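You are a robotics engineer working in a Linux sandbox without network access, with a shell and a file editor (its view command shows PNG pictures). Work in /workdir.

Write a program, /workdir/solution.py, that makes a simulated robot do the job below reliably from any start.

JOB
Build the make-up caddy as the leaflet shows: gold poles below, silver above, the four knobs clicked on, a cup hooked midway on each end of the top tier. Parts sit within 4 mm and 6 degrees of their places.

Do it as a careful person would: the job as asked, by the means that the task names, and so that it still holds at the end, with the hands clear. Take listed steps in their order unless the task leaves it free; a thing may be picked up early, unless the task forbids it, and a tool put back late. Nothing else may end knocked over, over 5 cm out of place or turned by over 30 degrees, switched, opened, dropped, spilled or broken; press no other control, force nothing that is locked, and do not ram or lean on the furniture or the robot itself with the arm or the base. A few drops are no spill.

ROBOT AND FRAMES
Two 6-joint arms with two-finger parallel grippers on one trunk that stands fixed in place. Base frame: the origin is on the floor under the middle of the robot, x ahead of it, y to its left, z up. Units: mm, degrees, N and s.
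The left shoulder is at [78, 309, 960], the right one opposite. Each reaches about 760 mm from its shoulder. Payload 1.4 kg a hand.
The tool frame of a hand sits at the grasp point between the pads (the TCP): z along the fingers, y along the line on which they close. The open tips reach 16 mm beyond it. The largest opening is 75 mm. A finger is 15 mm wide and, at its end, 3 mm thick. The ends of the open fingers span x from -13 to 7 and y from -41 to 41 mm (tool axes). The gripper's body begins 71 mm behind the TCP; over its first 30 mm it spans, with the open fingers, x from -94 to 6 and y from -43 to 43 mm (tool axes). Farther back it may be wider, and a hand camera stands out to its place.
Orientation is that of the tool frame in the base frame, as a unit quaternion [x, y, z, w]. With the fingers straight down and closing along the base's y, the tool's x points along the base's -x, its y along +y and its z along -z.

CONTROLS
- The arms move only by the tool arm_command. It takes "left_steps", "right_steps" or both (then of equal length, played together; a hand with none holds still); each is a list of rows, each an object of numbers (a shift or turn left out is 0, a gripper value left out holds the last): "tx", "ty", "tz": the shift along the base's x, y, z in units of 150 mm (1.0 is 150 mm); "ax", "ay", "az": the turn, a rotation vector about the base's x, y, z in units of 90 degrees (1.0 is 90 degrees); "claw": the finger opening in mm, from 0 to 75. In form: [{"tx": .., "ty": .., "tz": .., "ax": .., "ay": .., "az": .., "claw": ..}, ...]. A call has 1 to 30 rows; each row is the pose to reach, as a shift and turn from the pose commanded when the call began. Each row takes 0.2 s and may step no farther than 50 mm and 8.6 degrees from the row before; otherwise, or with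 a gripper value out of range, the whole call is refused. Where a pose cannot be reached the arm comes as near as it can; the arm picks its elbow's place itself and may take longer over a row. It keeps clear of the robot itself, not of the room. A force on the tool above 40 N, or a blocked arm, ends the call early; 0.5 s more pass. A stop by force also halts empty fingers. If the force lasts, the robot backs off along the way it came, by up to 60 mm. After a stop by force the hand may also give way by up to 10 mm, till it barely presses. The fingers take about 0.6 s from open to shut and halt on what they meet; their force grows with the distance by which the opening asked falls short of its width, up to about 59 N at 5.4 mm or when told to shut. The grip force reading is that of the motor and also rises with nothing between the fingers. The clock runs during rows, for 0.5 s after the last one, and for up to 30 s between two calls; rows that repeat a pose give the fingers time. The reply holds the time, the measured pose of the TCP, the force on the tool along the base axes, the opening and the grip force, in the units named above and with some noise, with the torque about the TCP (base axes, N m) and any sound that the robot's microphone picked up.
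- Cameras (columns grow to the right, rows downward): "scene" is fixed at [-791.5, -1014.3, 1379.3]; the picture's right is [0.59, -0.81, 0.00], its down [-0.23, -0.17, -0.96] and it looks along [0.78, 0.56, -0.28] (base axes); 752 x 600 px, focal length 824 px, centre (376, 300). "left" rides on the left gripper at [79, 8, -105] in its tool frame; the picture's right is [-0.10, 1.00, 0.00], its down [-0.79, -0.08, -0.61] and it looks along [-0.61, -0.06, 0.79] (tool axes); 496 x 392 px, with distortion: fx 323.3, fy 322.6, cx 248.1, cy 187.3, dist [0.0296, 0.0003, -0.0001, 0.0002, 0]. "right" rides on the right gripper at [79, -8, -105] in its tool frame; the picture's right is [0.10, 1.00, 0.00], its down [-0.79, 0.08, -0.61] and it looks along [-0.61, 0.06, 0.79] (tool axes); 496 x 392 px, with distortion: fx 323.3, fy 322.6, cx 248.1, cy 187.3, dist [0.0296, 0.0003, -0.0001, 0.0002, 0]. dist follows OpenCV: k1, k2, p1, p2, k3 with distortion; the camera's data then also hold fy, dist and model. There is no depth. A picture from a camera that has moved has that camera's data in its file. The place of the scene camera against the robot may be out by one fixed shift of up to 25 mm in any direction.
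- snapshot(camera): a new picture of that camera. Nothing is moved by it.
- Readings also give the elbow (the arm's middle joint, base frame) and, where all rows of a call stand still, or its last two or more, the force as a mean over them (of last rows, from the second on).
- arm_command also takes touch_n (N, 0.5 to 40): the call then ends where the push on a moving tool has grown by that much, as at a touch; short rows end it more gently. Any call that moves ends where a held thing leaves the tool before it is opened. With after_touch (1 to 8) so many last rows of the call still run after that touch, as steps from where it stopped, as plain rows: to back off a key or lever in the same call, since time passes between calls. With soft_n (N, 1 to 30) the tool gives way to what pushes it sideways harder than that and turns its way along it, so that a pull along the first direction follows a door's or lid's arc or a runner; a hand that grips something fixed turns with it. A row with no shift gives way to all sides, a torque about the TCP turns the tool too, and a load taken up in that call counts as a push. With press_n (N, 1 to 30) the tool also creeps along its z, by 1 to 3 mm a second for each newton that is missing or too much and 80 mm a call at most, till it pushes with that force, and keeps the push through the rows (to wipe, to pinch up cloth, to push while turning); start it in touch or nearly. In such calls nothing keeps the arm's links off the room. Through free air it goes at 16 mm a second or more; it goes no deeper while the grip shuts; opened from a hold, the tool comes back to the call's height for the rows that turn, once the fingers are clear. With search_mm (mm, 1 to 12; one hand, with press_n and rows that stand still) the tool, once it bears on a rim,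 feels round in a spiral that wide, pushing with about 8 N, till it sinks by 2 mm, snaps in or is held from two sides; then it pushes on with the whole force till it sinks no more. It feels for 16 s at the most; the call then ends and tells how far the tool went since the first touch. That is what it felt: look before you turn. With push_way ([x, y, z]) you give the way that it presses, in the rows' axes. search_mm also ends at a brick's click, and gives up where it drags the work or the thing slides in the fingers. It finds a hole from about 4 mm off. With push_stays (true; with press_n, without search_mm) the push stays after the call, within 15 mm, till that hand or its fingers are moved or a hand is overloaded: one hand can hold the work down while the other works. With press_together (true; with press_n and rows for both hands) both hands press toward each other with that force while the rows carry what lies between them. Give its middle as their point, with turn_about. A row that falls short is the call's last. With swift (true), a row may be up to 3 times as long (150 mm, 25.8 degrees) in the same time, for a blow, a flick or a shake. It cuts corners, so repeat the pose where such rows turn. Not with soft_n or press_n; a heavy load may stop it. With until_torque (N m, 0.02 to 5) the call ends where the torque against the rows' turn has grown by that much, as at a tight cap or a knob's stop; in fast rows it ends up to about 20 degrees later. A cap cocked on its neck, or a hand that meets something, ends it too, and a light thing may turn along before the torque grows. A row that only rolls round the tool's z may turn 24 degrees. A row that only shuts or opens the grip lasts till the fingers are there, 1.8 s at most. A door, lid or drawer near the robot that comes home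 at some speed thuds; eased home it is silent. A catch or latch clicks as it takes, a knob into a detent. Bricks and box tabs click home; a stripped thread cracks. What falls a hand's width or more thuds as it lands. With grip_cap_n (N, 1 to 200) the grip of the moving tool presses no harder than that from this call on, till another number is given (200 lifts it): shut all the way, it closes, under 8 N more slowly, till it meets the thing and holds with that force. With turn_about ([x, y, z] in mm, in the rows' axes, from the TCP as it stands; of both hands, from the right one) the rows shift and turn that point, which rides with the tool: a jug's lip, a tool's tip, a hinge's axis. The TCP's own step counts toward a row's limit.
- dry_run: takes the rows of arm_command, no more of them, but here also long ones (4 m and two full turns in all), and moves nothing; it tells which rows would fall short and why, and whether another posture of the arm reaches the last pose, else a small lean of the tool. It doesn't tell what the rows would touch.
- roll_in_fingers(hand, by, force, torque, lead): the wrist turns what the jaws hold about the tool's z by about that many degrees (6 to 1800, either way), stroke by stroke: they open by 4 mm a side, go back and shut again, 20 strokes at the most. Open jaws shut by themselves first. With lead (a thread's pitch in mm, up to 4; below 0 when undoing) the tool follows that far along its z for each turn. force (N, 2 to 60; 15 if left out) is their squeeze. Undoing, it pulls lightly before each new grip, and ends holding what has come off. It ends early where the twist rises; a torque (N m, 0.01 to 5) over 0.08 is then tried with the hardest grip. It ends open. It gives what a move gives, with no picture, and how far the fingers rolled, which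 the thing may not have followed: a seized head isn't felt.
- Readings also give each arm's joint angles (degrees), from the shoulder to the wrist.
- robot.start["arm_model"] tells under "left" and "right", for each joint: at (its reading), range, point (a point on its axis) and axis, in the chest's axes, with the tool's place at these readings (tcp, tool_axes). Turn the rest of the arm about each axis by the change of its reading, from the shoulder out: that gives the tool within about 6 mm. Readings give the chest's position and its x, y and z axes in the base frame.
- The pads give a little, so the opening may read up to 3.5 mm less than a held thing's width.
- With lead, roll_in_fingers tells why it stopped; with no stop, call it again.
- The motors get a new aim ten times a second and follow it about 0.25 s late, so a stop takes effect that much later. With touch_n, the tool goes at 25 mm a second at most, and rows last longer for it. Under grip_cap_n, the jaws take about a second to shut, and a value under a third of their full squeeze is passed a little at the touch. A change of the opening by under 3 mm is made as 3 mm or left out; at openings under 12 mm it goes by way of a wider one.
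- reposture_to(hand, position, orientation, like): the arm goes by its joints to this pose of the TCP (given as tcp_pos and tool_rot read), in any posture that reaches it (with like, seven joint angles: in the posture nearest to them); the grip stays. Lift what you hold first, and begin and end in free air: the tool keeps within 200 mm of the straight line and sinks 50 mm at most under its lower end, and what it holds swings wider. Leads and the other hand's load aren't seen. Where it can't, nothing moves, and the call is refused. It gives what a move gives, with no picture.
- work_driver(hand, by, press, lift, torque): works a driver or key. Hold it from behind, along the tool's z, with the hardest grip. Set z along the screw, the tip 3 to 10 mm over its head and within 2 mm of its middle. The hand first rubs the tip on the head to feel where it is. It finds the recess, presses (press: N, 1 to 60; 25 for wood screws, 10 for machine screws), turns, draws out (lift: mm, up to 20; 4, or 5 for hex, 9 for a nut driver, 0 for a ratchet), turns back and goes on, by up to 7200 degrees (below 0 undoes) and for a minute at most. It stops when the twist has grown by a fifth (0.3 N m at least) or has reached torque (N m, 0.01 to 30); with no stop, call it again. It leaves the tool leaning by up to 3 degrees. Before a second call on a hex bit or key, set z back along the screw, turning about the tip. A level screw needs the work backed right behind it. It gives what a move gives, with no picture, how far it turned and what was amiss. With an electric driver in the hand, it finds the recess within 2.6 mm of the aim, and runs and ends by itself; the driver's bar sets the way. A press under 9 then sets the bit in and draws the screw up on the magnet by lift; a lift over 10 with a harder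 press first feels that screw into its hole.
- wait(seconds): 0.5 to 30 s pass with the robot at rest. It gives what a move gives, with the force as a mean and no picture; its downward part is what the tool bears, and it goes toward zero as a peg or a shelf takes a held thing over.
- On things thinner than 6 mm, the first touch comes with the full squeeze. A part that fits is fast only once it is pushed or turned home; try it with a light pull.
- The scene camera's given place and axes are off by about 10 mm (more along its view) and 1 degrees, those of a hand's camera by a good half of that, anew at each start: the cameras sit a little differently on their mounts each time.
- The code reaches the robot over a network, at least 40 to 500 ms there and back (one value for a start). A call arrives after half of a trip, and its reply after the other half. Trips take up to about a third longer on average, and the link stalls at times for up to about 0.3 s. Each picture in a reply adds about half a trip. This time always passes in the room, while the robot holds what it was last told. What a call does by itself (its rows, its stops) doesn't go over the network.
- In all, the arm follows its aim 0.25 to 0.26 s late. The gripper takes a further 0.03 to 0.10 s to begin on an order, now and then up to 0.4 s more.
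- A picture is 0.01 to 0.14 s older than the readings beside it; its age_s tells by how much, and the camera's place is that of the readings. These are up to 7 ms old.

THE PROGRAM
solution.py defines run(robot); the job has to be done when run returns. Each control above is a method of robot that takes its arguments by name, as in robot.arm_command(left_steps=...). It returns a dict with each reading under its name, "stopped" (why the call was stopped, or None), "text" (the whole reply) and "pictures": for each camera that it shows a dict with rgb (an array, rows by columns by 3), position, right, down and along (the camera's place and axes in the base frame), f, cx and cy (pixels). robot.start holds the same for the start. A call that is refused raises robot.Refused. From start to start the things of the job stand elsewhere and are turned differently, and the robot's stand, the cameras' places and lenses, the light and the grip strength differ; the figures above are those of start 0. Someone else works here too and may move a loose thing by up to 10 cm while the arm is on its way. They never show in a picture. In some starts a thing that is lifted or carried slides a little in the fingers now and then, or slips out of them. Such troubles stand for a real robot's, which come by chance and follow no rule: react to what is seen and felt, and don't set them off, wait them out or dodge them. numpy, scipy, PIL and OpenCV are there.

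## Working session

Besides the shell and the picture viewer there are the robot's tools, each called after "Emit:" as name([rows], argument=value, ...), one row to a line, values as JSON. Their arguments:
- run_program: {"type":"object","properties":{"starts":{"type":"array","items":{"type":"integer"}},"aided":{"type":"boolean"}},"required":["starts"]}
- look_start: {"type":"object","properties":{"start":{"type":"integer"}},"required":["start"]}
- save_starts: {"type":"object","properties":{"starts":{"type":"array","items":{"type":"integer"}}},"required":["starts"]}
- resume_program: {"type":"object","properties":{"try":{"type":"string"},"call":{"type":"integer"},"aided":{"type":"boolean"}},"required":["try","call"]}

Start 0 reads:
time_s: 0.0
left_tcp_pos: [274.9, 438.5, 985.6]
left_tool_rot: [-0.003, 1.0, 0.004, -0.001]
left_ft_force: [1.0, 0.1, -0.3]
left_wrist_torque: [0.02, -0.01, 0.01]
left_gripper_width: 74.9
left_grasp_force: 0.0
left_joint angles: [-28.0, 4.6, 0.0, 98.6, 76.7, 90.4, -27.7]
left_elbow: [96.1, 319.0, 1223.1]
right_tcp_pos: [241.7, -480.6, 985.8]
right_tool_rot: [0.002, 1.0, -0.003, -0.003]
right_ft_force: [0.8, -0.3, 0.1]
right_wrist_torque: [0.0, 0.05, 0.01]
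right_gripper_width: 74.9
right_grasp_force: 0.1
right_joint angles: [-38.4, 3.7, 0.0, 99.5, 76.8, 90.6, -38.2]
right_elbow: [88.9, -323.2, 1223.0]
chest position: [0.2, 0.0, 960.1]
chest axes: [[1.0, 0.0, 0.0], [0.0, 1.0, 0.0], [0.0, 0.0, 1.0]]
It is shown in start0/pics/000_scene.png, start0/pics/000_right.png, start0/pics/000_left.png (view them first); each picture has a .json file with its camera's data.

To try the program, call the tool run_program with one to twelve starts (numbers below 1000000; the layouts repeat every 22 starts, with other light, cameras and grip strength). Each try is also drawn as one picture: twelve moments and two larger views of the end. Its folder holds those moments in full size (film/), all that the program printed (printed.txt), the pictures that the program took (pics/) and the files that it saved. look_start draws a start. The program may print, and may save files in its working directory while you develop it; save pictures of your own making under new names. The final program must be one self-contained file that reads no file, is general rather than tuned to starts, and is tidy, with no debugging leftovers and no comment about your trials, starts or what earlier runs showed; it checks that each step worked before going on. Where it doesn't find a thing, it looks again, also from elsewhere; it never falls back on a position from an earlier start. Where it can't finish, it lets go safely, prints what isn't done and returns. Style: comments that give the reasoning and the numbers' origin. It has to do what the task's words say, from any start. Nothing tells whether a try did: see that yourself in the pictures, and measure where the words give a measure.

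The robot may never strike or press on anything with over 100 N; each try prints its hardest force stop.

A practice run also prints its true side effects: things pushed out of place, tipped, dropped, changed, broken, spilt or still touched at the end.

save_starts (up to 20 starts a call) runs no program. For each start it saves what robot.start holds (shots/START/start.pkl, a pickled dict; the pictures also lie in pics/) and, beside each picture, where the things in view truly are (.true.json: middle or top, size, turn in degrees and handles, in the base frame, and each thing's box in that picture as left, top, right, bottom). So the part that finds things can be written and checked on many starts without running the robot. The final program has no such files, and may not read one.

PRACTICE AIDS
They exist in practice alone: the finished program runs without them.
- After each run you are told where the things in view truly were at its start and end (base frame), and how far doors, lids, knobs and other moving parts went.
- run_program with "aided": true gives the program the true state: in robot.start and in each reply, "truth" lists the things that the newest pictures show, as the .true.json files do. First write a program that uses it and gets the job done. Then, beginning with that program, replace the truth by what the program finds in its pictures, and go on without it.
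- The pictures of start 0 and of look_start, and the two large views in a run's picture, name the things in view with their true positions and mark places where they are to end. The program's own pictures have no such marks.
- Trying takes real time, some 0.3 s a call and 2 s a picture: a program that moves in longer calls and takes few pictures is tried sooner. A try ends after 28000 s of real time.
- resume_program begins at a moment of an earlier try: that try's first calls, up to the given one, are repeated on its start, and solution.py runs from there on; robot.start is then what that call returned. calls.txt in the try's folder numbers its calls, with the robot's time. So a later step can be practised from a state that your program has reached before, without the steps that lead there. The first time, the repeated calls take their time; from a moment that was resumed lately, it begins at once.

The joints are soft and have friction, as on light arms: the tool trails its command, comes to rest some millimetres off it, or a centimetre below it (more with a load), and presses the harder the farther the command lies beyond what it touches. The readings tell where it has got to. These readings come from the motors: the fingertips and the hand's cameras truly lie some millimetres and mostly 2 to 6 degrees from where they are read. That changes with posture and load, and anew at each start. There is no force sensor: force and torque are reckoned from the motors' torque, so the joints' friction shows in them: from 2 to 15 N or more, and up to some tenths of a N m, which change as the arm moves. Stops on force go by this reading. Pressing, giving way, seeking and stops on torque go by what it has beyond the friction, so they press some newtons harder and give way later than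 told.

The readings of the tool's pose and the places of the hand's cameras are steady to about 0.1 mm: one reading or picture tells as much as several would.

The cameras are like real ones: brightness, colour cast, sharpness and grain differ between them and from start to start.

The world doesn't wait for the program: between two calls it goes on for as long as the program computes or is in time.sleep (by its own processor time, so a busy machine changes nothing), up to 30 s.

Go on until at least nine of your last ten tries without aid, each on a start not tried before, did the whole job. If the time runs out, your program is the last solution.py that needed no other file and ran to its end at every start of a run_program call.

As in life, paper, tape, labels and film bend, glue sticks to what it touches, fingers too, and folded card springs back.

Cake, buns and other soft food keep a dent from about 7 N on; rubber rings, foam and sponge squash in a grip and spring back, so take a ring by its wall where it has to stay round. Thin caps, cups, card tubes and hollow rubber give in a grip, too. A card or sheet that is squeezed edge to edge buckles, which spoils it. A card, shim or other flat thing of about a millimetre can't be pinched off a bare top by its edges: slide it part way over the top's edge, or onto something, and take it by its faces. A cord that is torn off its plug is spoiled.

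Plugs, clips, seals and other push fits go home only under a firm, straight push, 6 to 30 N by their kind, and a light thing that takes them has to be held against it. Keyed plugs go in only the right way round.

```bash
cd /workdir; ls -laR . | head -50; nproc; free -g; python3 -V; cat start0/pics/*.json
```

```text
.:
total 16
drwxr-xr-x  4 agent agent 4096 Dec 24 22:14 .
drwxr-xr-x 22 root  root  4096 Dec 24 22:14 ..
drwxr-xr-x  2 agent agent 4096 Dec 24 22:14 pics
drwxr-xr-x  3 agent agent 4096 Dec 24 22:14 start0

./pics:
total 8
drwxr-xr-x 2 agent agent 4096 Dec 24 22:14 .
drwxr-xr-x 4 agent agent 4096 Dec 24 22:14 ..

./start0:
total 12
drwxr-xr-x 3 agent agent 4096 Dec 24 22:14 .
drwxr-xr-x 4 agent agent 4096 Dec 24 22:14 ..
drwxr-xr-x 2 agent agent 4096 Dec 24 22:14 pics

./start0/pics:
total 1144
drwxr-xr-x 2 agent agent   4096 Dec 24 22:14 .
drwxr-xr-x 3 agent agent   4096 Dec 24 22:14 ..
-rw-r--r-- 1 agent agent    275 Jan  1  1970 000_left.json
-rw-r--r-- 1 agent agent 258943 Jan  1  1970 000_left.png
-rw-r--r-- 1 agent agent    276 Jan  1  1970 000_right.json
-rw-r--r-- 1 agent agent 219085 Jan  1  1970 000_right.png
-rw-r--r-- 1 agent agent    197 Jan  1  1970 000_scene.json
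-rw-r--r-- 1 agent agent 665207 Jan  1  1970 000_scene.png
2
               total        used        free      shared  buff/cache   available
Mem:               3           0           3           0           0           3
Swap:              0           0           0
Python 3.13.15
{"position": [195.9, 444.1, 1089.9], "right": [0.0929, 0.9957, 0.0063], "down": [0.7876, -0.0773, 0.6113], "along": [0.6091, -0.0519, -0.7913], "f": 323.3, "cx": 248.1, "cy": 187.3, "fy": 322.6, "dist": [0.0296, 0.0003, -0.0001, 0.0002, 0], "model": "radial", "age_s": 0.029}{"position": [163.1, -487.7, 1091.0], "right": [-0.0943, 0.9955, -0.0073], "down": [0.7906, 0.0793, 0.6072], "along": [0.6051, 0.0515, -0.7946], "f": 323.3, "cx": 248.1, "cy": 187.3, "fy": 322.6, "dist": [0.0296, 0.0003, -0.0001, 0.0002, 0], "model": "radial", "age_s": 0.025}{"position": [-791.5, -1014.3, 1379.3], "right": [0.5859, -0.8104, 0.0], "down": [-0.2296, -0.166, -0.959], "along": [0.7772, 0.5619, -0.2833], "f": 824.2, "cx": 376.0, "cy": 300.0, "age_s": 0.051}
```

View /workdir/start0/pics/000_scene.png

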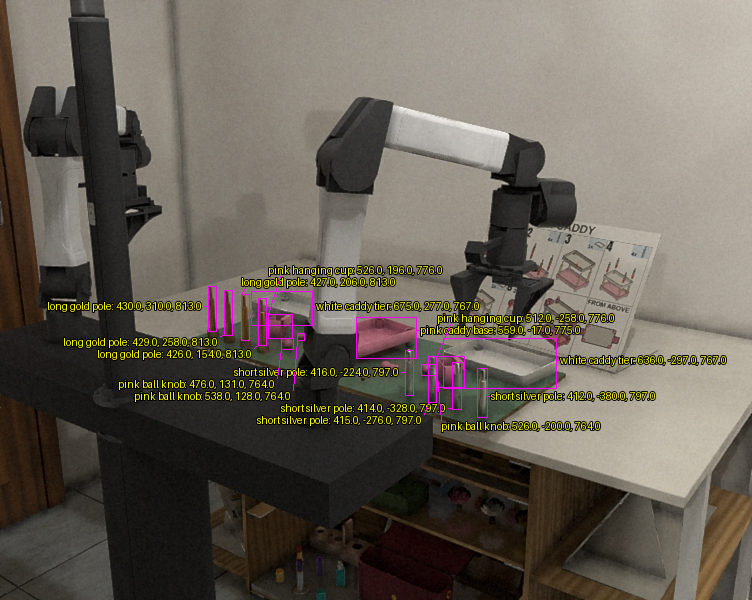

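View /workdir/start0/pics/000_right.png

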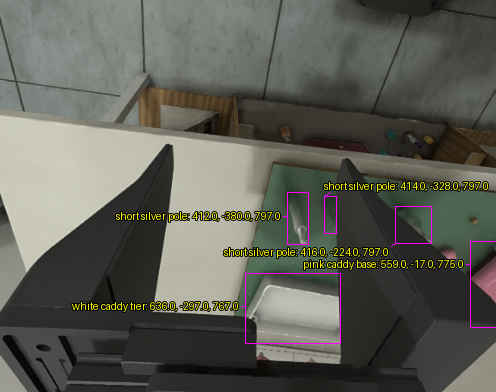

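View /workdir/start0/pics/000_left.png

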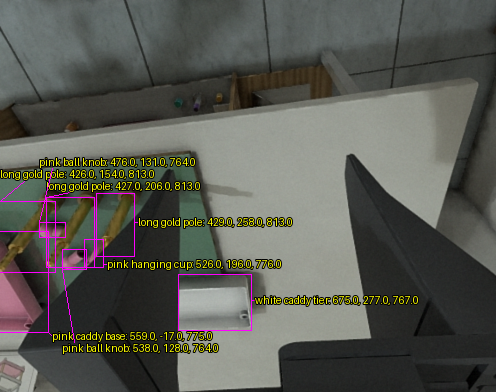

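Emit:
save_starts(starts=[0,1,2,3,4,5,6,7,8,9,10,11,12,13,14,15,16,17,18,19])

```text
shots/0: start.pkl, pics/000_scene.true.json, pics/000_right.true.json, pics/000_left.true.json
shots/1: start.pkl, pics/000_scene.true.json, pics/000_right.true.json, pics/000_left.true.json
shots/2: start.pkl, pics/000_scene.true.json, pics/000_right.true.json, pics/000_left.true.json
shots/3: start.pkl, pics/000_scene.true.json, pics/000_right.true.json, pics/000_left.true.json
shots/4: start.pkl, pics/000_scene.true.json, pics/000_right.true.json, pics/000_left.true.json
shots/5: start.pkl, pics/000_scene.true.json, pics/000_right.true.json, pics/000_left.true.json
shots/6: start.pkl, pics/000_scene.true.json, pics/000_right.true.json, pics/000_left.true.json
shots/7: start.pkl, pics/000_scene.true.json, pics/000_right.true.json, pics/000_left.true.json
shots/8: start.pkl, pics/000_scene.true.json, pics/000_right.true.json, pics/000_left.true.json
shots/9: start.pkl, pics/000_scene.true.json, pics/000_right.true.json, pics/000_left.true.json
shots/10: start.pkl, pics/000_scene.true.json, pics/000_right.true.json, pics/000_left.true.json
shots/11: start.pkl, pics/000_scene.true.json, pics/000_right.true.json, pics/000_left.true.json
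shots/12: start.pkl, pics/000_scene.true.json, pics/000_right.true.json, pics/000_left.true.json
shots/13: start.pkl, pics/000_scene.true.json, pics/000_right.true.json, pics/000_left.true.json
shots/14: start.pkl, pics/000_scene.true.json, pics/000_right.true.json, pics/000_left.true.json
shots/15: start.pkl, pics/000_scene.true.json, pics/000_right.true.json, pics/000_left.true.json
shots/16: start.pkl, pics/000_scene.true.json, pics/000_right.true.json, pics/000_left.true.json
shots/17: start.pkl, pics/000_scene.true.json, pics/000_right.true.json, pics/000_left.true.json
shots/18: start.pkl, pics/000_scene.true.json, pics/000_right.true.json, pics/000_left.true.json
shots/19: start.pkl, pics/000_scene.true.json, pics/000_right.true.json, pics/000_left.true.json
```

Emit:
look_start(start=1)

```text
time_s: 0.0
left_tcp_pos: [267.1, 55.1, 986.5]
left_tool_rot: [0.003, 1.0, -0.004, -0.001]
left_ft_force: [-0.1, 0.8, 0.2]
left_wrist_torque: [0.0, 0.01, -0.03]
left_gripper_width: 75.1
left_grasp_force: 0.0
left_joint angles: [44.1, 17.2, 0.0, 83.3, 79.3, 89.6, 43.8]
left_elbow: [130.0, 232.0, 1212.0]
right_tcp_pos: [310.7, -243.5, 1006.5]
right_tool_rot: [-0.003, 1.0, 0.004, 0.001]
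right_ft_force: [0.1, -0.2, 0.0]
right_wrist_torque: [0.0, 0.02, 0.0]
right_gripper_width: 75.1
right_grasp_force: 0.1
right_joint angles: [10.7, 6.1, 0.0, 92.1, 81.6, 89.7, 10.4]
right_elbow: [107.0, -291.0, 1222.1]
chest position: [-0.1, -0.1, 960.0]
chest axes: [[1.0, 0.0, 0.0], [0.0, 1.0, 0.0], [0.0, 0.0, 1.0]]
pictures: runs/002_start1/pics/000_scene.png, runs/002_start1/pics/000_right.png, runs/002_start1/pics/000_left.png
```

```bash
cd /workdir; cat shots/0/pics/000_scene.true.json; echo; python3 -c "
import pickle
d=pickle.load(open('shots/0/start.pkl','rb'))
for k,v in d.items():
    if k=='pictures':
        for c,p in v.items(): print(c,{a:(b.shape if hasattr(b,'shape') else b) for a,b in p.items()})
    else: print(k,':',v)
"; pip list 2>/dev/null
```

```text
{"time_s": 0.0, "things": [{"name": "pink caddy base", "centre": [559.0, -17.0, 775.0], "size": [200.0, 120.0, 42.0], "yaw": 168.0, "tilt": 0, "foot_top_z": [754.0, 796.0], "box": [356, 317, 416, 358]}, {"name": "white caddy tier", "centre": [675.0, 277.0, 767.0], "size": [200.0, 120.0, 26.0], "yaw": 86.0, "tilt": 0, "foot_top_z": [754.0, 780.0], "box": [251, 291, 312, 325]}, {"name": "white caddy tier", "centre": [636.0, -297.0, 767.0], "size": [200.0, 120.0, 26.0], "yaw": 81.0, "tilt": 0, "foot_top_z": [754.0, 780.0], "box": [443, 338, 556, 388]}, {"name": "long gold pole", "centre": [430.0, 310.0, 813.0], "size": [14.0, 14.0, 118.0], "yaw": -91.0, "tilt": 0, "foot_top_z": [754.0, 872.0], "box": [208, 286, 216, 331]}, {"name": "short silver pole", "centre": [412.0, -380.0, 797.0], "size": [14.0, 14.0, 87.0], "yaw": -91.0, "tilt": 0, "foot_top_z": [754.0, 841.0], "box": [477, 368, 487, 417]}, {"name": "long gold pole", "centre": [429.0, 258.0, 813.0], "size": [14.0, 14.0, 118.0], "yaw": -91.0, "tilt":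 0, "foot_top_z": [754.0, 872.0], "box": [224, 290, 232, 335]}, {"name": "short silver pole", "centre": [414.0, -328.0, 797.0], "size": [14.0, 14.0, 87.0], "yaw": -91.0, "tilt": 0, "foot_top_z": [754.0, 841.0], "box": [452, 362, 461, 409]}, {"name": "long gold pole", "centre": [427.0, 206.0, 813.0], "size": [14.0, 14.0, 118.0], "yaw": -91.0, "tilt": 0, "foot_top_z": [754.0, 872.0], "box": [241, 294, 249, 340]}, {"name": "short silver pole", "centre": [415.0, -276.0, 797.0], "size": [14.0, 14.0, 87.0], "yaw": -91.0, "tilt": 0, "foot_top_z": [754.0, 841.0], "box": [428, 356, 436, 402]}, {"name": "long gold pole", "centre": [426.0, 154.0, 813.0], "size": [14.0, 14.0, 118.0], "yaw": -91.0, "tilt": 0, "foot_top_z": [754.0, 872.0], "box": [258, 298, 266, 345]}, {"name": "short silver pole", "centre": [416.0, -224.0, 797.0], "size": [14.0, 14.0, 87.0], "yaw": -91.0, "tilt": 0, "foot_top_z": [754.0, 841.0], "box": [405, 350, 413, 395]}, {"name": "pink hanging cup", "centre": [526.0, 196.0, 776.0], "size": [44.0, 42.0, 45.0], "yaw": -162.0, "tilt": 0, "foot_top_z": [754.0, 799.0], "box": [268, 314, 292, 338]}, {"name": "pink hanging cup", "centre": [512.0, -258.0, 776.0], "size": [44.0, 42.0, 45.0], "yaw": -131.0, "tilt": 0, "foot_top_z": [754.0, 799.0], "box": [437, 356, 464, 387]}, {"name": "pink ball knob", "centre": [476.0, 131.0, 764.0], "size": [21.0, 21.0, 36.0], "yaw": 63.0, "tilt": 83, "foot_top_z": [751.0, 776.0], "box": [281, 338, 293, 349]}, {"name": "pink ball knob", "centre": [538.0, 128.0, 764.0], "size": [21.0, 21.0, 36.0], "yaw": 119.0, "tilt": 83, "foot_top_z": [751.0, 776.0], "box": [297, 333, 304, 340]}, {"name": "pink ball knob", "centre": [526.0, -200.0, 764.0], "size": [21.0, 21.0, 36.0], "yaw": -10.0, "tilt": 83, "foot_top_z": [751.0, 776.0], "box": [421,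 364, 437, 375]}]}
stopped : None
text : time_s: 0.0
left_tcp_pos: [274.9, 438.5, 985.6]
left_tool_rot: [-0.003, 1.0, 0.004, -0.001]
left_ft_force: [1.0, 0.1, -0.3]
left_wrist_torque: [0.02, -0.01, 0.01]
left_gripper_width: 74.9
left_grasp_force: 0.0
left_joint angles: [-28.0, 4.6, 0.0, 98.6, 76.7, 90.4, -27.7]
left_elbow: [96.1, 319.0, 1223.1]
right_tcp_pos: [241.7, -480.6, 985.8]
right_tool_rot: [0.002, 1.0, -0.003, -0.003]
right_ft_force: [0.8, -0.3, 0.1]
right_wrist_torque: [0.0, 0.05, 0.01]
right_gripper_width: 74.9
right_grasp_force: 0.1
right_joint angles: [-38.4, 3.7, 0.0, 99.5, 76.8, 90.6, -38.2]
right_elbow: [88.9, -323.2, 1223.0]
chest position: [0.2, 0.0, 960.1]
chest axes: [[1.0, 0.0, 0.0], [0.0, 1.0, 0.0], [0.0, 0.0, 1.0]]
time_s : 0.0
left_tcp_pos : [274.9, 438.5, 985.6]
left_tool_rot : [-0.003, 1.0, 0.004, -0.001]
left_ft_force : [1.0, 0.1, -0.3]
left_wrist_torque : [0.02, -0.01, 0.01]
left_gripper_width : 74.9
left_grasp_force : 0.0
left_joint angles : [-28.0, 4.6, 0.0, 98.6, 76.7, 90.4, -27.7]
left_elbow : [96.1, 319.0, 1223.1]
right_tcp_pos : [241.7, -480.6, 985.8]
right_tool_rot : [0.002, 1.0, -0.003, -0.003]
right_ft_force : [0.8, -0.3, 0.1]
right_wrist_torque : [0.0, 0.05, 0.01]
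right_gripper_width : 74.9
right_grasp_force : 0.1
right_joint angles : [-38.4, 3.7, 0.0, 99.5, 76.8, 90.6, -38.2]
right_elbow : [88.9, -323.2, 1223.0]
chest position : [0.2, 0.0, 960.1]
chest axes : [[1.0, 0.0, 0.0], [0.0, 1.0, 0.0], [0.0, 0.0, 1.0]]
scene {'position': (3,), 'right': (3,), 'down': (3,), 'along': (3,), 'f': 824.2, 'cx': 376.0, 'cy': 300.0, 'age_s': 0.051, 'rgb': (600, 752, 3)}
right {'position': (3,), 'right': (3,), 'down': (3,), 'along': (3,), 'f': 323.3, 'cx': 248.1, 'cy': 187.3, 'fy': 322.6, 'dist': (5,), 'model': 'radial', 'age_s': 0.025, 'rgb': (392, 496, 3)}
left {'position': (3,), 'right': (3,), 'down': (3,), 'along': (3,), 'f': 323.3, 'cx': 248.1, 'cy': 187.3, 'fy': 322.6, 'dist': (5,), 'model': 'radial', 'age_s': 0.029, 'rgb': (392, 496, 3)}
arm_model : {'left': {'at': [-27.99, 4.58, 0.0, 98.57, 76.74, 90.36, -27.71], 'range': [[-148.0, 173.0], [-88.0, 118.0], [0.0, 0.0], [2.0, 175.0], [-88.0, 88.0], [2.0, 178.0], [-118.0, 118.0]], 'point': [[60.0, 300.0, -40.9], [77.7, 309.4, 0.0], [77.7, 309.4, 0.0], [96.3, 319.2, 263.2], [319.0, 437.6, 265.9], [354.0, 456.2, 192.0], [319.1, 437.9, 156.6]], 'axis': [[0.0, 0.0, -1.0], [-0.4693, 0.883, 0.0], [0.0, 0.0, 0.0], [-0.4693, 0.883, 0.0], [-0.4693, 0.883, 0.0], [0.883, 0.4693, 0.002], [0.0012, -0.0065, 1.0]], 'slides': [False, False, False, False, False, False, False], 'tcp': [274.9, 438.6, 25.6], 'tool_axes': [[-1.0, -0.0048, 0.0011], [-0.0048, 1.0, 0.0065], [-0.0012, 0.0065, -1.0]]}, 'right': {'at': [-38.4, 3.68, 0.0, 99.51, 76.81, 90.55, -38.23], 'range': [[-148.0, 173.0], [-88.0, 118.0], [0.0, 0.0], [2.0, 175.0], [-88.0, 88.0], [2.0, 178.0], [-118.0, 118.0]], 'point': [[60.0, -300.0, -40.9], [75.7, -312.4, 0.0], [75.7, -312.4, 0.0], [89.0, -322.9, 263.5], [286.6, -479.6, 266.0], [317.6, -504.1, 192.0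], [286.4, -479.9, 156.7]], 'axis': [[0.0, 0.0, 1.0], [0.6212, 0.7837, 0.0], [0.0, 0.0, 0.0], [0.6212, 0.7837, 0.0], [0.6212, 0.7837, 0.0], [-0.7837, 0.6212, 0.0001], [-0.006, -0.0075, -1.0]], 'slides': [False, False, False, False, False, False, False], 'tcp': [241.6, -480.7, 25.9], 'tool_axes': [[-1.0, 0.003, 0.006], [0.003, 1.0, -0.0075], [-0.006, -0.0075, -1.0]]}}
```

View /workdir/runs/002_start1/pics/000_scene.png

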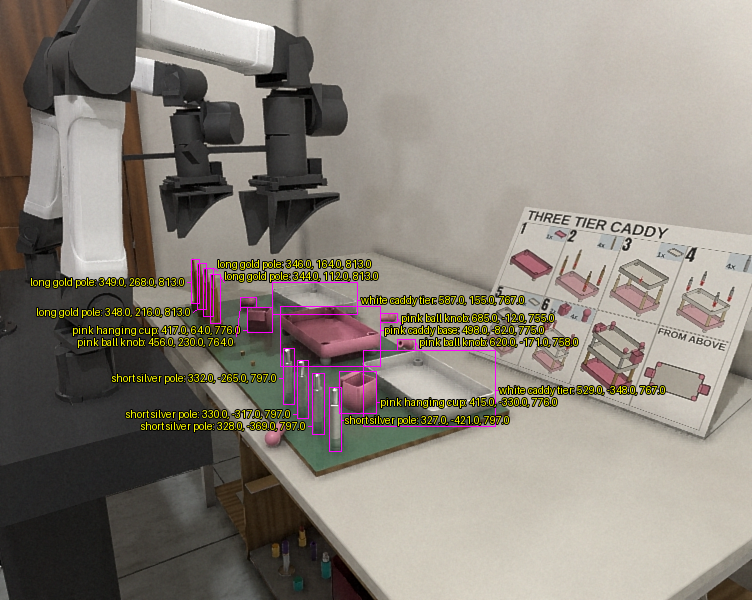

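View /workdir/shots/0/pics/000_scene.png

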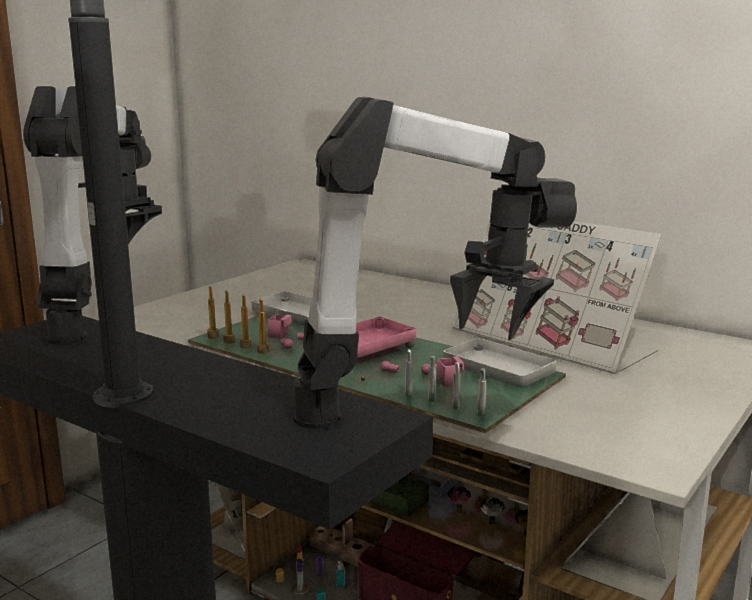

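```bash
cd /workdir; mkdir -p tmp; python3 -c "
import pickle, json, numpy as np, cv2
for g in range(0,20,4):
    ims=[cv2.imread(f'shots/{s}/pics/000_scene.png') for s in range(g,g+4)]
    cv2.imwrite(f'tmp/m{g}.png', np.vstack([np.hstack(ims[:2]),np.hstack(ims[2:])]))
for s in range(20):
    T={}
    for c in ['scene','left','right']:
        for t in json.load(open(f'shots/{s}/pics/000_{c}.true.json'))['things']:
            T[(t['name'],tuple(t['centre']))]=t
    d=pickle.load(open(f'shots/{s}/start.pkl','rb'))
    print('== start',s, 'scene',np.round(d['pictures']['scene']['position']), d['pictures']['scene']['f'], 'L',d['left_tcp_pos'],'R',d['right_tcp_pos'], d['chest position'], d['pictures']['left']['f'])
    by={}
    for (n,c),t in sorted(T.items()):
        by.setdefault(n,[]).append('(%d,%d,%d y%d t%d)'%(*c,t['yaw'],t['tilt']))
        by.setdefault(n+' size',set()).add(tuple(t['size']))
    for n in by:
        if not n.endswith('size'): print('  ',n,by[n+' size'],' '.join(by[n]))
"
```

```text
== start 0 scene [ -792. -1014.  1379.] 824.2 L [274.9, 438.5, 985.6] R [241.7, -480.6, 985.8] [0.2, 0.0, 960.1] 323.3
   long gold pole {(14.0, 14.0, 118.0)} (426,154,813 y-91 t0) (427,206,813 y-91 t0) (429,258,813 y-91 t0) (430,310,813 y-91 t0)
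   pink ball knob {(21.0, 21.0, 36.0)} (476,131,764 y63 t83) (526,-200,764 y-10 t83) (538,128,764 y119 t83)
   pink caddy base {(200.0, 120.0, 42.0)} (559,-17,775 y168 t0)
   pink hanging cup {(44.0, 42.0, 45.0)} (512,-258,776 y-131 t0) (526,196,776 y-162 t0)
   short silver pole {(14.0, 14.0, 87.0)} (412,-380,797 y-91 t0) (414,-328,797 y-91 t0) (415,-276,797 y-91 t0) (416,-224,797 y-91 t0)
   white caddy tier {(200.0, 120.0, 26.0)} (636,-297,767 y81 t0) (675,277,767 y86 t0)
== start 1 scene [    4. -1016.  1176.] 586.7 L [267.1, 55.1, 986.5] R [310.7, -243.5, 1006.5] [-0.1, -0.1, 960.0] 323.3
   long gold pole {(14.0, 14.0, 118.0)} (344,112,813 y-92 t0) (346,164,813 y-92 t0) (348,216,813 y-92 t0) (349,268,813 y-92 t0)
   pink ball knob {(21.0, 21.0, 36.0)} (456,230,764 y154 t83) (620,-171,758 y7 t110) (685,-12,755 y51 t83)
   pink caddy base {(200.0, 120.0, 42.0)} (498,-82,775 y-92 t0)
   pink hanging cup {(44.0, 42.0, 45.0)} (415,-330,776 y18 t0) (417,64,776 y140 t0)
   short silver pole {(14.0, 14.0, 87.0)} (327,-421,797 y-92 t0) (328,-369,797 y-92 t0) (330,-317,797 y-92 t0) (332,-265,797 y-92 t0)
   white caddy tier {(200.0, 120.0, 26.0)} (529,-348,767 y-92 t0) (587,155,767 y92 t0)
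== start 2 scene [  270. -1308.  1397.] 824.2 L [307.2, 127.4, 987.8] R [299.3, -147.3, 987.1] [0.1, 0.2, 960.1] 323.3
   long gold pole {(14.0, 14.0, 118.0)} (299,187,813 y-91 t0) (300,239,813 y-91 t0) (301,291,813 y-91 t0)
   pink ball knob {(21.0, 21.0, 36.0)} (360,-106,764 y137 t83) (364,441,755 y-87 t83) (382,161,764 y132 t83) (607,-159,755 y113 t83)
   pink caddy base {(200.0, 120.0, 42.0)} (507,22,771 y-179 t3)
   pink hanging cup {(44.0, 42.0, 45.0)} (214,240,764 y71 t74) (355,-349,776 y75 t0)
   short silver pole {(14.0, 14.0, 87.0)} (289,-347,797 y-91 t0) (290,-295,797 y-91 t0) (291,-243,797 y-91 t0) (292,-191,797 y-91 t0)
   white caddy tier {(200.0, 120.0, 26.0)} (500,259,767 y-91 t0) (532,-325,767 y89 t0)
== start 3 scene [  84.  893. 1131.] 768.1 L [292.4, 163.6, 987.2] R [316.7, -107.6, 987.3] [0.3, -0.2, 960.1] 323.3
   long gold pole {(14.0, 14.0, 118.0)} (373,395,813 y-87 t0) (375,343,813 y-87 t0) (378,292,813 y-87 t0) (380,240,813 y-87 t0)
   pink ball knob {(21.0, 21.0, 36.0)} (382,-20,764 y-148 t83) (409,448,754 y108 t82) (452,307,764 y-32 t83)
   pink caddy base {(200.0, 120.0, 42.0)} (505,47,775 y104 t0)
   pink hanging cup {(44.0, 42.0, 45.0)} (458,-168,776 y116 t0) (632,132,776 y61 t0)
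   short silver pole {(14.0, 14.0, 87.0)} (399,-138,797 y-87 t0) (402,-190,797 y-87 t0) (405,-242,797 y-87 t0) (407,-294,797 y-87 t0)
   white caddy tier {(200.0, 120.0, 26.0)} (620,-190,767 y-81 t0) (662,255,766 y-167 t4)
== start 4 scene [   59. -1333.  1168.] 824.2 L [285.2, 420.4, 982.1] R [227.9, -495.7, 1031.8] [-0.0, 0.0, 960.1] 323.3
   long gold pole {(14.0, 14.0, 118.0)} (417,281,813 y-88 t0) (419,229,813 y-88 t0) (421,177,813 y-88 t0) (423,125,813 y-88 t0)
   pink ball knob {(21.0, 21.0, 36.0)} (442,325,759 y87 t114) (478,-200,764 y6 t83) (479,79,764 y123 t83)
   pink caddy base {(200.0, 120.0, 42.0)} (590,-57,775 y-88 t0)
   pink hanging cup {(44.0, 42.0, 45.0)} (399,-360,776 y-179 t0) (699,53,776 y-55 t0)
   short silver pole {(14.0, 14.0, 87.0)} (438,-253,797 y-88 t0) (440,-305,797 y-88 t0) (442,-357,797 y-88 t0) (444,-409,797 y-88 t0)
   white caddy tier {(200.0, 120.0, 26.0)} (577,236,767 y-2 t0) (641,-321,767 y-88 t0)
== start 5 scene [ 122.  813. 1103.] 697.9 L [316.8, 105.7, 987.4] R [296.7, -154.7, 987.0] [0.1, -0.3, 959.9] 323.3
   long gold pole {(14.0, 14.0, 118.0)} (423,209,813 y-91 t0) (424,261,813 y-91 t0) (425,313,813 y-91 t0) (426,365,813 y-91 t0)
   pink ball knob {(21.0, 21.0, 36.0)} (457,330,764 y1 t83) (468,141,764 y121 t83) (494,-118,764 y75 t83)
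   pink caddy base {(200.0, 120.0, 42.0)} (635,3,775 y75 t0)
   pink hanging cup {(44.0, 42.0, 45.0)} (458,-354,776 y101 t0) (511,263,776 y-169 t0)
   short silver pole {(14.0, 14.0, 87.0)} (411,-324,797 y-91 t0) (412,-272,797 y-91 t0) (413,-220,797 y-91 t0) (415,-168,797 y-91 t0)
   white caddy tier {(200.0, 120.0, 26.0)} (616,-338,767 y107 t0) (649,247,767 y-120 t0)
== start 6 scene [  33.  732. 1262.] 691.7 L [315.1, 109.5, 987.6] R [302.0, -146.6, 987.1] [0.0, -0.0, 959.9] 323.3
   long gold pole {(14.0, 14.0, 118.0)} (340,155,813 y-91 t0) (341,207,813 y-91 t0) (342,259,813 y-91 t0) (343,311,813 y-91 t0)
   pink ball knob {(21.0, 21.0, 36.0)} (342,118,764 y51 t83) (463,273,764 y123 t83) (677,-65,754 y-166 t82)
   pink caddy base {(200.0, 120.0, 42.0)} (508,46,775 y-3 t0)
   pink hanging cup {(44.0, 42.0, 45.0)} (408,195,776 y-63 t0) (411,-296,776 y-1 t0)
   short silver pole {(14.0, 14.0, 87.0)} (329,-379,797 y-91 t0) (330,-327,797 y-91 t0) (331,-275,797 y-91 t0) (332,-223,797 y-91 t0)
   white caddy tier {(200.0, 120.0, 26.0)} (531,-303,767 y-91 t0) (624,229,766 y-157 t4)
== start 7 scene [   22. -1404.  1147.] 824.2 L [273.1, 9.0, 987.0] R [284.9, -273.8, 987.2] [0.1, -0.2, 960.0] 323.3
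   long gold pole {(14.0, 14.0, 118.0)} (282,203,813 y-89 t0) (283,151,813 y-89 t0) (284,99,813 y-89 t0) (285,47,813 y-89 t0)
   pink ball knob {(21.0, 21.0, 36.0)} (236,-263,758 y-126 t107) (350,272,755 y-12 t83) (389,192,764 y132 t83)
   pink caddy base {(200.0, 120.0, 42.0)} (505,-156,775 y27 t0)
   pink hanging cup {(44.0, 42.0, 45.0)} (339,131,776 y36 t0) (342,-440,776 y155 t0)
   short silver pole {(14.0, 14.0, 87.0)} (292,-331,797 y-89 t0) (293,-383,797 y-89 t0) (294,-435,797 y-89 t0) (295,-487,797 y-89 t0)
   white caddy tier {(200.0, 120.0, 26.0)} (509,-499,767 y-79 t0) (567,123,766 y16 t4)
== start 8 scene [ 392. -967. 1247.] 818.2 L [277.4, 441.2, 986.2] R [242.6, -481.7, 986.3] [-0.0, -0.1, 959.9] 323.3
   long gold pole {(14.0, 14.0, 118.0)} (475,316,813 y-89 t0) (476,212,813 y-89 t0) (476,264,813 y-89 t0) (477,160,813 y-89 t0)
   pink ball knob {(21.0, 21.0, 36.0)} (435,223,764 y-68 t83) (508,-166,764 y164 t83) (589,179,764 y-29 t83)
   pink caddy base {(200.0, 120.0, 42.0)} (621,-58,775 y-9 t0)
   pink hanging cup {(44.0, 42.0, 45.0)} (554,305,776 y107 t0) (558,-260,776 y-59 t0)
   short silver pole {(14.0, 14.0, 87.0)} (482,-270,797 y-89 t0) (482,-218,797 y-89 t0) (483,-322,797 y-89 t0) (484,-374,797 y-89 t0)
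   white caddy tier {(200.0, 120.0, 26.0)} (699,-309,767 y-72 t0) (759,192,767 y152 t4)
== start 9 scene [-332. -759. 1268.] 539.3 L [272.0, 30.8, 987.2] R [278.0, -279.5, 1022.4] [-0.1, -0.0, 959.9] 323.3
   long gold pole {(14.0, 14.0, 118.0)} (269,222,813 y-88 t0) (271,170,813 y-88 t0) (273,118,813 y-88 t0) (274,66,813 y-88 t0)
   pink ball knob {(21.0, 21.0, 36.0)} (324,165,764 y61 t83) (373,213,764 y-180 t83) (416,-258,764 y-96 t83)
   pink caddy base {(200.0, 120.0, 42.0)} (420,-103,775 y89 t0)
   pink hanging cup {(44.0, 42.0, 45.0)} (338,-395,776 y13 t0) (529,-96,776 y-174 t0)
   short silver pole {(14.0, 14.0, 87.0)} (288,-312,797 y-88 t0) (290,-364,797 y-88 t0) (292,-415,797 y-88 t0) (294,-467,797 y-88 t0)
   white caddy tier {(200.0, 120.0, 26.0)} (528,-367,767 y85 t0) (547,111,767 y-165 t0)
== start 10 scene [ -85. -953. 1197.] 581.5 L [272.7, 27.6, 987.0] R [293.4, -264.3, 1022.5] [0.1, -0.0, 960.0] 323.3
   long gold pole {(14.0, 14.0, 118.0)} (368,82,813 y-92 t0) (370,134,813 y-92 t0) (372,186,813 y-92 t0) (374,237,813 y-92 t0)
   pink ball knob {(21.0, 21.0, 36.0)} (336,-94,764 y138 t83) (442,99,764 y-113 t83) (452,-284,764 y119 t83)
   pink caddy base {(200.0, 120.0, 42.0)} (478,-123,775 y-111 t0)
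   pink hanging cup {(44.0, 42.0, 45.0)} (311,136,773 y169 t16) (406,-375,776 y-14 t0)
   short silver pole {(14.0, 14.0, 87.0)} (349,-452,797 y-92 t0) (351,-400,797 y-92 t0) (352,-348,797 y-92 t0) (354,-296,797 y-92 t0)
   white caddy tier {(200.0, 120.0, 26.0)} (551,-379,767 y-92 t0) (603,118,767 y-21 t0)
== start 11 scene [ -22.  694. 1219.] 686.0 L [296.4, 403.7, 985.5] R [211.5, -510.1, 987.2] [-0.0, 0.1, 960.0] 323.3
   long gold pole {(14.0, 14.0, 118.0)} (468,72,813 y-91 t0) (469,124,813 y-91 t0) (471,176,813 y-91 t0) (472,228,813 y-91 t0)
   pink ball knob {(21.0, 21.0, 36.0)} (441,-215,764 y-145 t83) (521,69,764 y122 t83) (661,32,764 y16 t83)
   pink caddy base {(200.0, 120.0, 42.0)} (598,-116,775 y-113 t0)
   pink hanging cup {(44.0, 42.0, 45.0)} (510,-409,776 y-36 t0) (538,156,776 y142 t0)
   short silver pole {(14.0, 14.0, 87.0)} (456,-462,797 y-91 t0) (457,-410,797 y-91 t0) (458,-358,797 y-91 t0) (459,-306,797 y-91 t0)
   white caddy tier {(200.0, 120.0, 26.0)} (658,-387,767 y-91 t0) (695,195,767 y9 t0)
== start 12 scene [  31.  776. 1180.] 824.2 L [310.6, 122.0, 987.3] R [308.2, -131.5, 987.2] [-0.1, -0.0, 959.8] 323.3
   long gold pole {(14.0, 14.0, 118.0)} (380,353,813 y-89 t0) (381,301,813 y-89 t0) (382,249,813 y-89 t0) (383,197,813 y-89 t0)
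   pink ball knob {(21.0, 21.0, 36.0)} (375,143,764 y150 t83) (417,-133,764 y151 t83) (602,140,764 y123 t83)
   pink caddy base {(200.0, 120.0, 42.0)} (554,-17,775 y131 t0)
   pink hanging cup {(44.0, 42.0, 45.0)} (444,-236,776 y-89 t0) (674,136,773 y88 t18)
   short silver pole {(14.0, 14.0, 87.0)} (389,-181,797 y-89 t0) (390,-233,797 y-89 t0) (391,-285,797 y-89 t0) (392,-337,797 y-89 t0)
   white caddy tier {(200.0, 120.0, 26.0)} (505,316,767 y-98 t0) (562,-280,767 y-76 t0)
== start 13 scene [ -26.  696. 1297.] 824.2 L [292.3, 412.3, 985.3] R [218.1, -500.9, 1014.1] [-0.1, -0.1, 959.8] 323.3
   long gold pole {(14.0, 14.0, 118.0)} (449,90,813 y-91 t0) (450,142,813 y-91 t0) (451,194,813 y-91 t0) (452,246,813 y-91 t0)
   pink ball knob {(21.0, 21.0, 36.0)} (484,-236,764 y-59 t83) (532,231,764 y-56 t83) (662,7,764 y-165 t83)
   pink caddy base {(200.0, 120.0, 42.0)} (656,-104,775 y15 t0)
   pink hanging cup {(44.0, 42.0, 45.0)} (526,79,776 y-22 t0) (532,-353,776 y-171 t0)
   short silver pole {(14.0, 14.0, 87.0)} (439,-444,797 y-91 t0) (440,-392,797 y-91 t0) (441,-340,797 y-91 t0) (442,-288,797 y-91 t0)
   white caddy tier {(200.0, 120.0, 26.0)} (649,242,767 y88 t0) (658,-432,767 y73 t0)
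== start 14 scene [ -167. -1314.  1139.] 824.2 L [271.4, 35.4, 987.1] R [321.6, -226.7, 987.5] [-0.0, 0.0, 960.0] 323.3
   long gold pole {(14.0, 14.0, 118.0)} (319,236,813 y-87 t0) (321,184,813 y-87 t0) (324,132,813 y-87 t0) (326,80,813 y-87 t0)
   pink ball knob {(21.0, 21.0, 36.0)} (394,23,764 y-87 t83) (395,85,764 y136 t83) (423,-237,764 y130 t83)
   pink caddy base {(200.0, 120.0, 42.0)} (547,-136,775 y79 t0)
   pink hanging cup {(44.0, 42.0, 45.0)} (338,-1,776 y159 t0) (423,-334,776 y-95 t0)
   short silver pole {(14.0, 14.0, 87.0)} (344,-297,797 y-87 t0) (347,-349,797 y-87 t0) (349,-401,797 y-87 t0) (352,-453,797 y-87 t0)
   white caddy tier {(200.0, 120.0, 26.0)} (548,-364,767 y-87 t0) (580,179,767 y64 t0)
== start 15 scene [  244. -1029.  1116.] 624.7 L [291.7, 413.7, 1022.7] R [341.5, -274.6, 987.2] [-0.1, -0.0, 960.1] 323.3
   long gold pole {(14.0, 14.0, 118.0)} (400,145,813 y-90 t0) (400,197,813 y-90 t0) (400,249,813 y-90 t0) (401,93,813 y-90 t0)
   pink ball knob {(21.0, 21.0, 36.0)} (343,-16,757 y-115 t104) (381,-85,764 y-22 t83) (543,-232,764 y98 t83)
   pink caddy base {(200.0, 120.0, 42.0)} (598,-71,775 y-143 t0)
   pink hanging cup {(44.0, 42.0, 45.0)} (456,145,776 y-161 t0) (483,-356,776 y0 t0)
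   short silver pole {(14.0, 14.0, 87.0)} (402,-284,797 y-90 t0) (403,-440,797 y-90 t0) (403,-388,797 y-90 t0) (403,-336,797 y-90 t0)
   white caddy tier {(200.0, 120.0, 26.0)} (600,170,767 y-90 t0) (603,-360,767 y-90 t0)
== start 16 scene [  84. -997. 1182.] 741.8 L [273.0, 24.3, 987.0] R [264.0, -293.9, 987.1] [0.0, 0.0, 960.0] 323.3
   long gold pole {(14.0, 14.0, 118.0)} (346,87,813 y-92 t0) (348,139,813 y-92 t0) (350,191,813 y-92 t0) (352,243,813 y-92 t0)
   pink ball knob {(21.0, 21.0, 36.0)} (263,132,755 y47 t83) (425,-300,764 y91 t83) (714,8,755 y-120 t83)
   pink caddy base {(200.0, 120.0, 42.0)} (462,-132,775 y77 t0)
   pink hanging cup {(44.0, 42.0, 45.0)} (422,-363,776 y-169 t0) (426,196,776 y-72 t0)
   short silver pole {(14.0, 14.0, 87.0)} (326,-446,797 y-92 t0) (328,-394,797 y-92 t0) (330,-342,797 y-92 t0) (332,-290,797 y-92 t0)
   white caddy tier {(200.0, 120.0, 26.0)} (552,-405,767 y-81 t0) (569,142,767 y-83 t0)
== start 17 scene [  263. -1006.  1164.] 624.1 L [281.1, 431.7, 985.2] R [236.3, -487.1, 1025.2] [0.1, -0.1, 960.0] 323.3
   long gold pole {(14.0, 14.0, 118.0)} (485,144,813 y-92 t0) (487,196,813 y-92 t0) (488,248,813 y-92 t0) (490,300,813 y-92 t0)
   pink ball knob {(21.0, 21.0, 36.0)} (419,168,755 y-106 t83) (440,-142,764 y117 t83) (549,-253,764 y-50 t83)
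   pink caddy base {(200.0, 120.0, 42.0)} (620,-15,775 y-54 t0)
   pink hanging cup {(44.0, 42.0, 45.0)} (545,-356,776 y176 t0) (550,251,776 y84 t0)
   short silver pole {(14.0, 14.0, 87.0)} (467,-390,797 y-92 t0) (468,-338,797 y-92 t0) (470,-286,797 y-92 t0) (472,-234,797 y-92 t0)
   white caddy tier {(200.0, 120.0, 26.0)} (666,-274,767 y79 t0) (752,228,767 y47 t0)
== start 18 scene [  -55. -1216.  1266.] 824.2 L [294.1, 159.4, 987.0] R [259.6, -86.4, 1022.9] [-0.1, 0.1, 960.0] 323.3
   long gold pole {(14.0, 14.0, 118.0)} (281,249,813 y-90 t0) (282,301,813 y-90 t0) (282,353,813 y-90 t0) (282,405,813 y-90 t0)
   pink ball knob {(21.0, 21.0, 36.0)} (241,130,763 y-130 t79) (318,-126,764 y-1 t83) (387,413,764 y75 t83)
   pink caddy base {(200.0, 120.0, 42.0)} (499,97,775 y43 t0)
   pink hanging cup {(44.0, 42.0, 45.0)} (357,265,776 y90 t0) (359,-201,776 y0 t0)
   short silver pole {(14.0, 14.0, 87.0)} (279,-285,797 y-90 t0) (279,-233,797 y-90 t0) (280,-181,797 y-90 t0) (280,-129,797 y-90 t0)
   white caddy tier {(200.0, 120.0, 26.0)} (466,-277,767 y91 t0) (482,324,767 y-90 t0)
== start 19 scene [  42. -992. 1130.] 710.2 L [265.2, 70.8, 986.9] R [297.8, -259.4, 987.0] [-0.0, 0.2, 959.9] 323.3
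   long gold pole {(14.0, 14.0, 118.0)} (384,110,813 y-90 t0) (384,162,813 y-90 t0) (384,214,813 y-90 t0) (384,266,813 y-90 t0)
   pink ball knob {(21.0, 21.0, 36.0)} (330,182,758 y147 t107) (527,-210,764 y-11 t83) (560,32,764 y86 t83)
   pink caddy base {(200.0, 120.0, 42.0)} (540,-107,775 y0 t0)
   pink hanging cup {(44.0, 42.0, 45.0)} (429,-317,776 y91 t0) (462,112,776 y-172 t0)
   short silver pole {(14.0, 14.0, 87.0)} (383,-424,797 y-90 t0) (383,-372,797 y-90 t0) (383,-320,797 y-90 t0) (383,-268,797 y-90 t0)
   white caddy tier {(200.0, 120.0, 26.0)} (610,-358,767 y99 t0) (653,117,767 y-87 t0)
```

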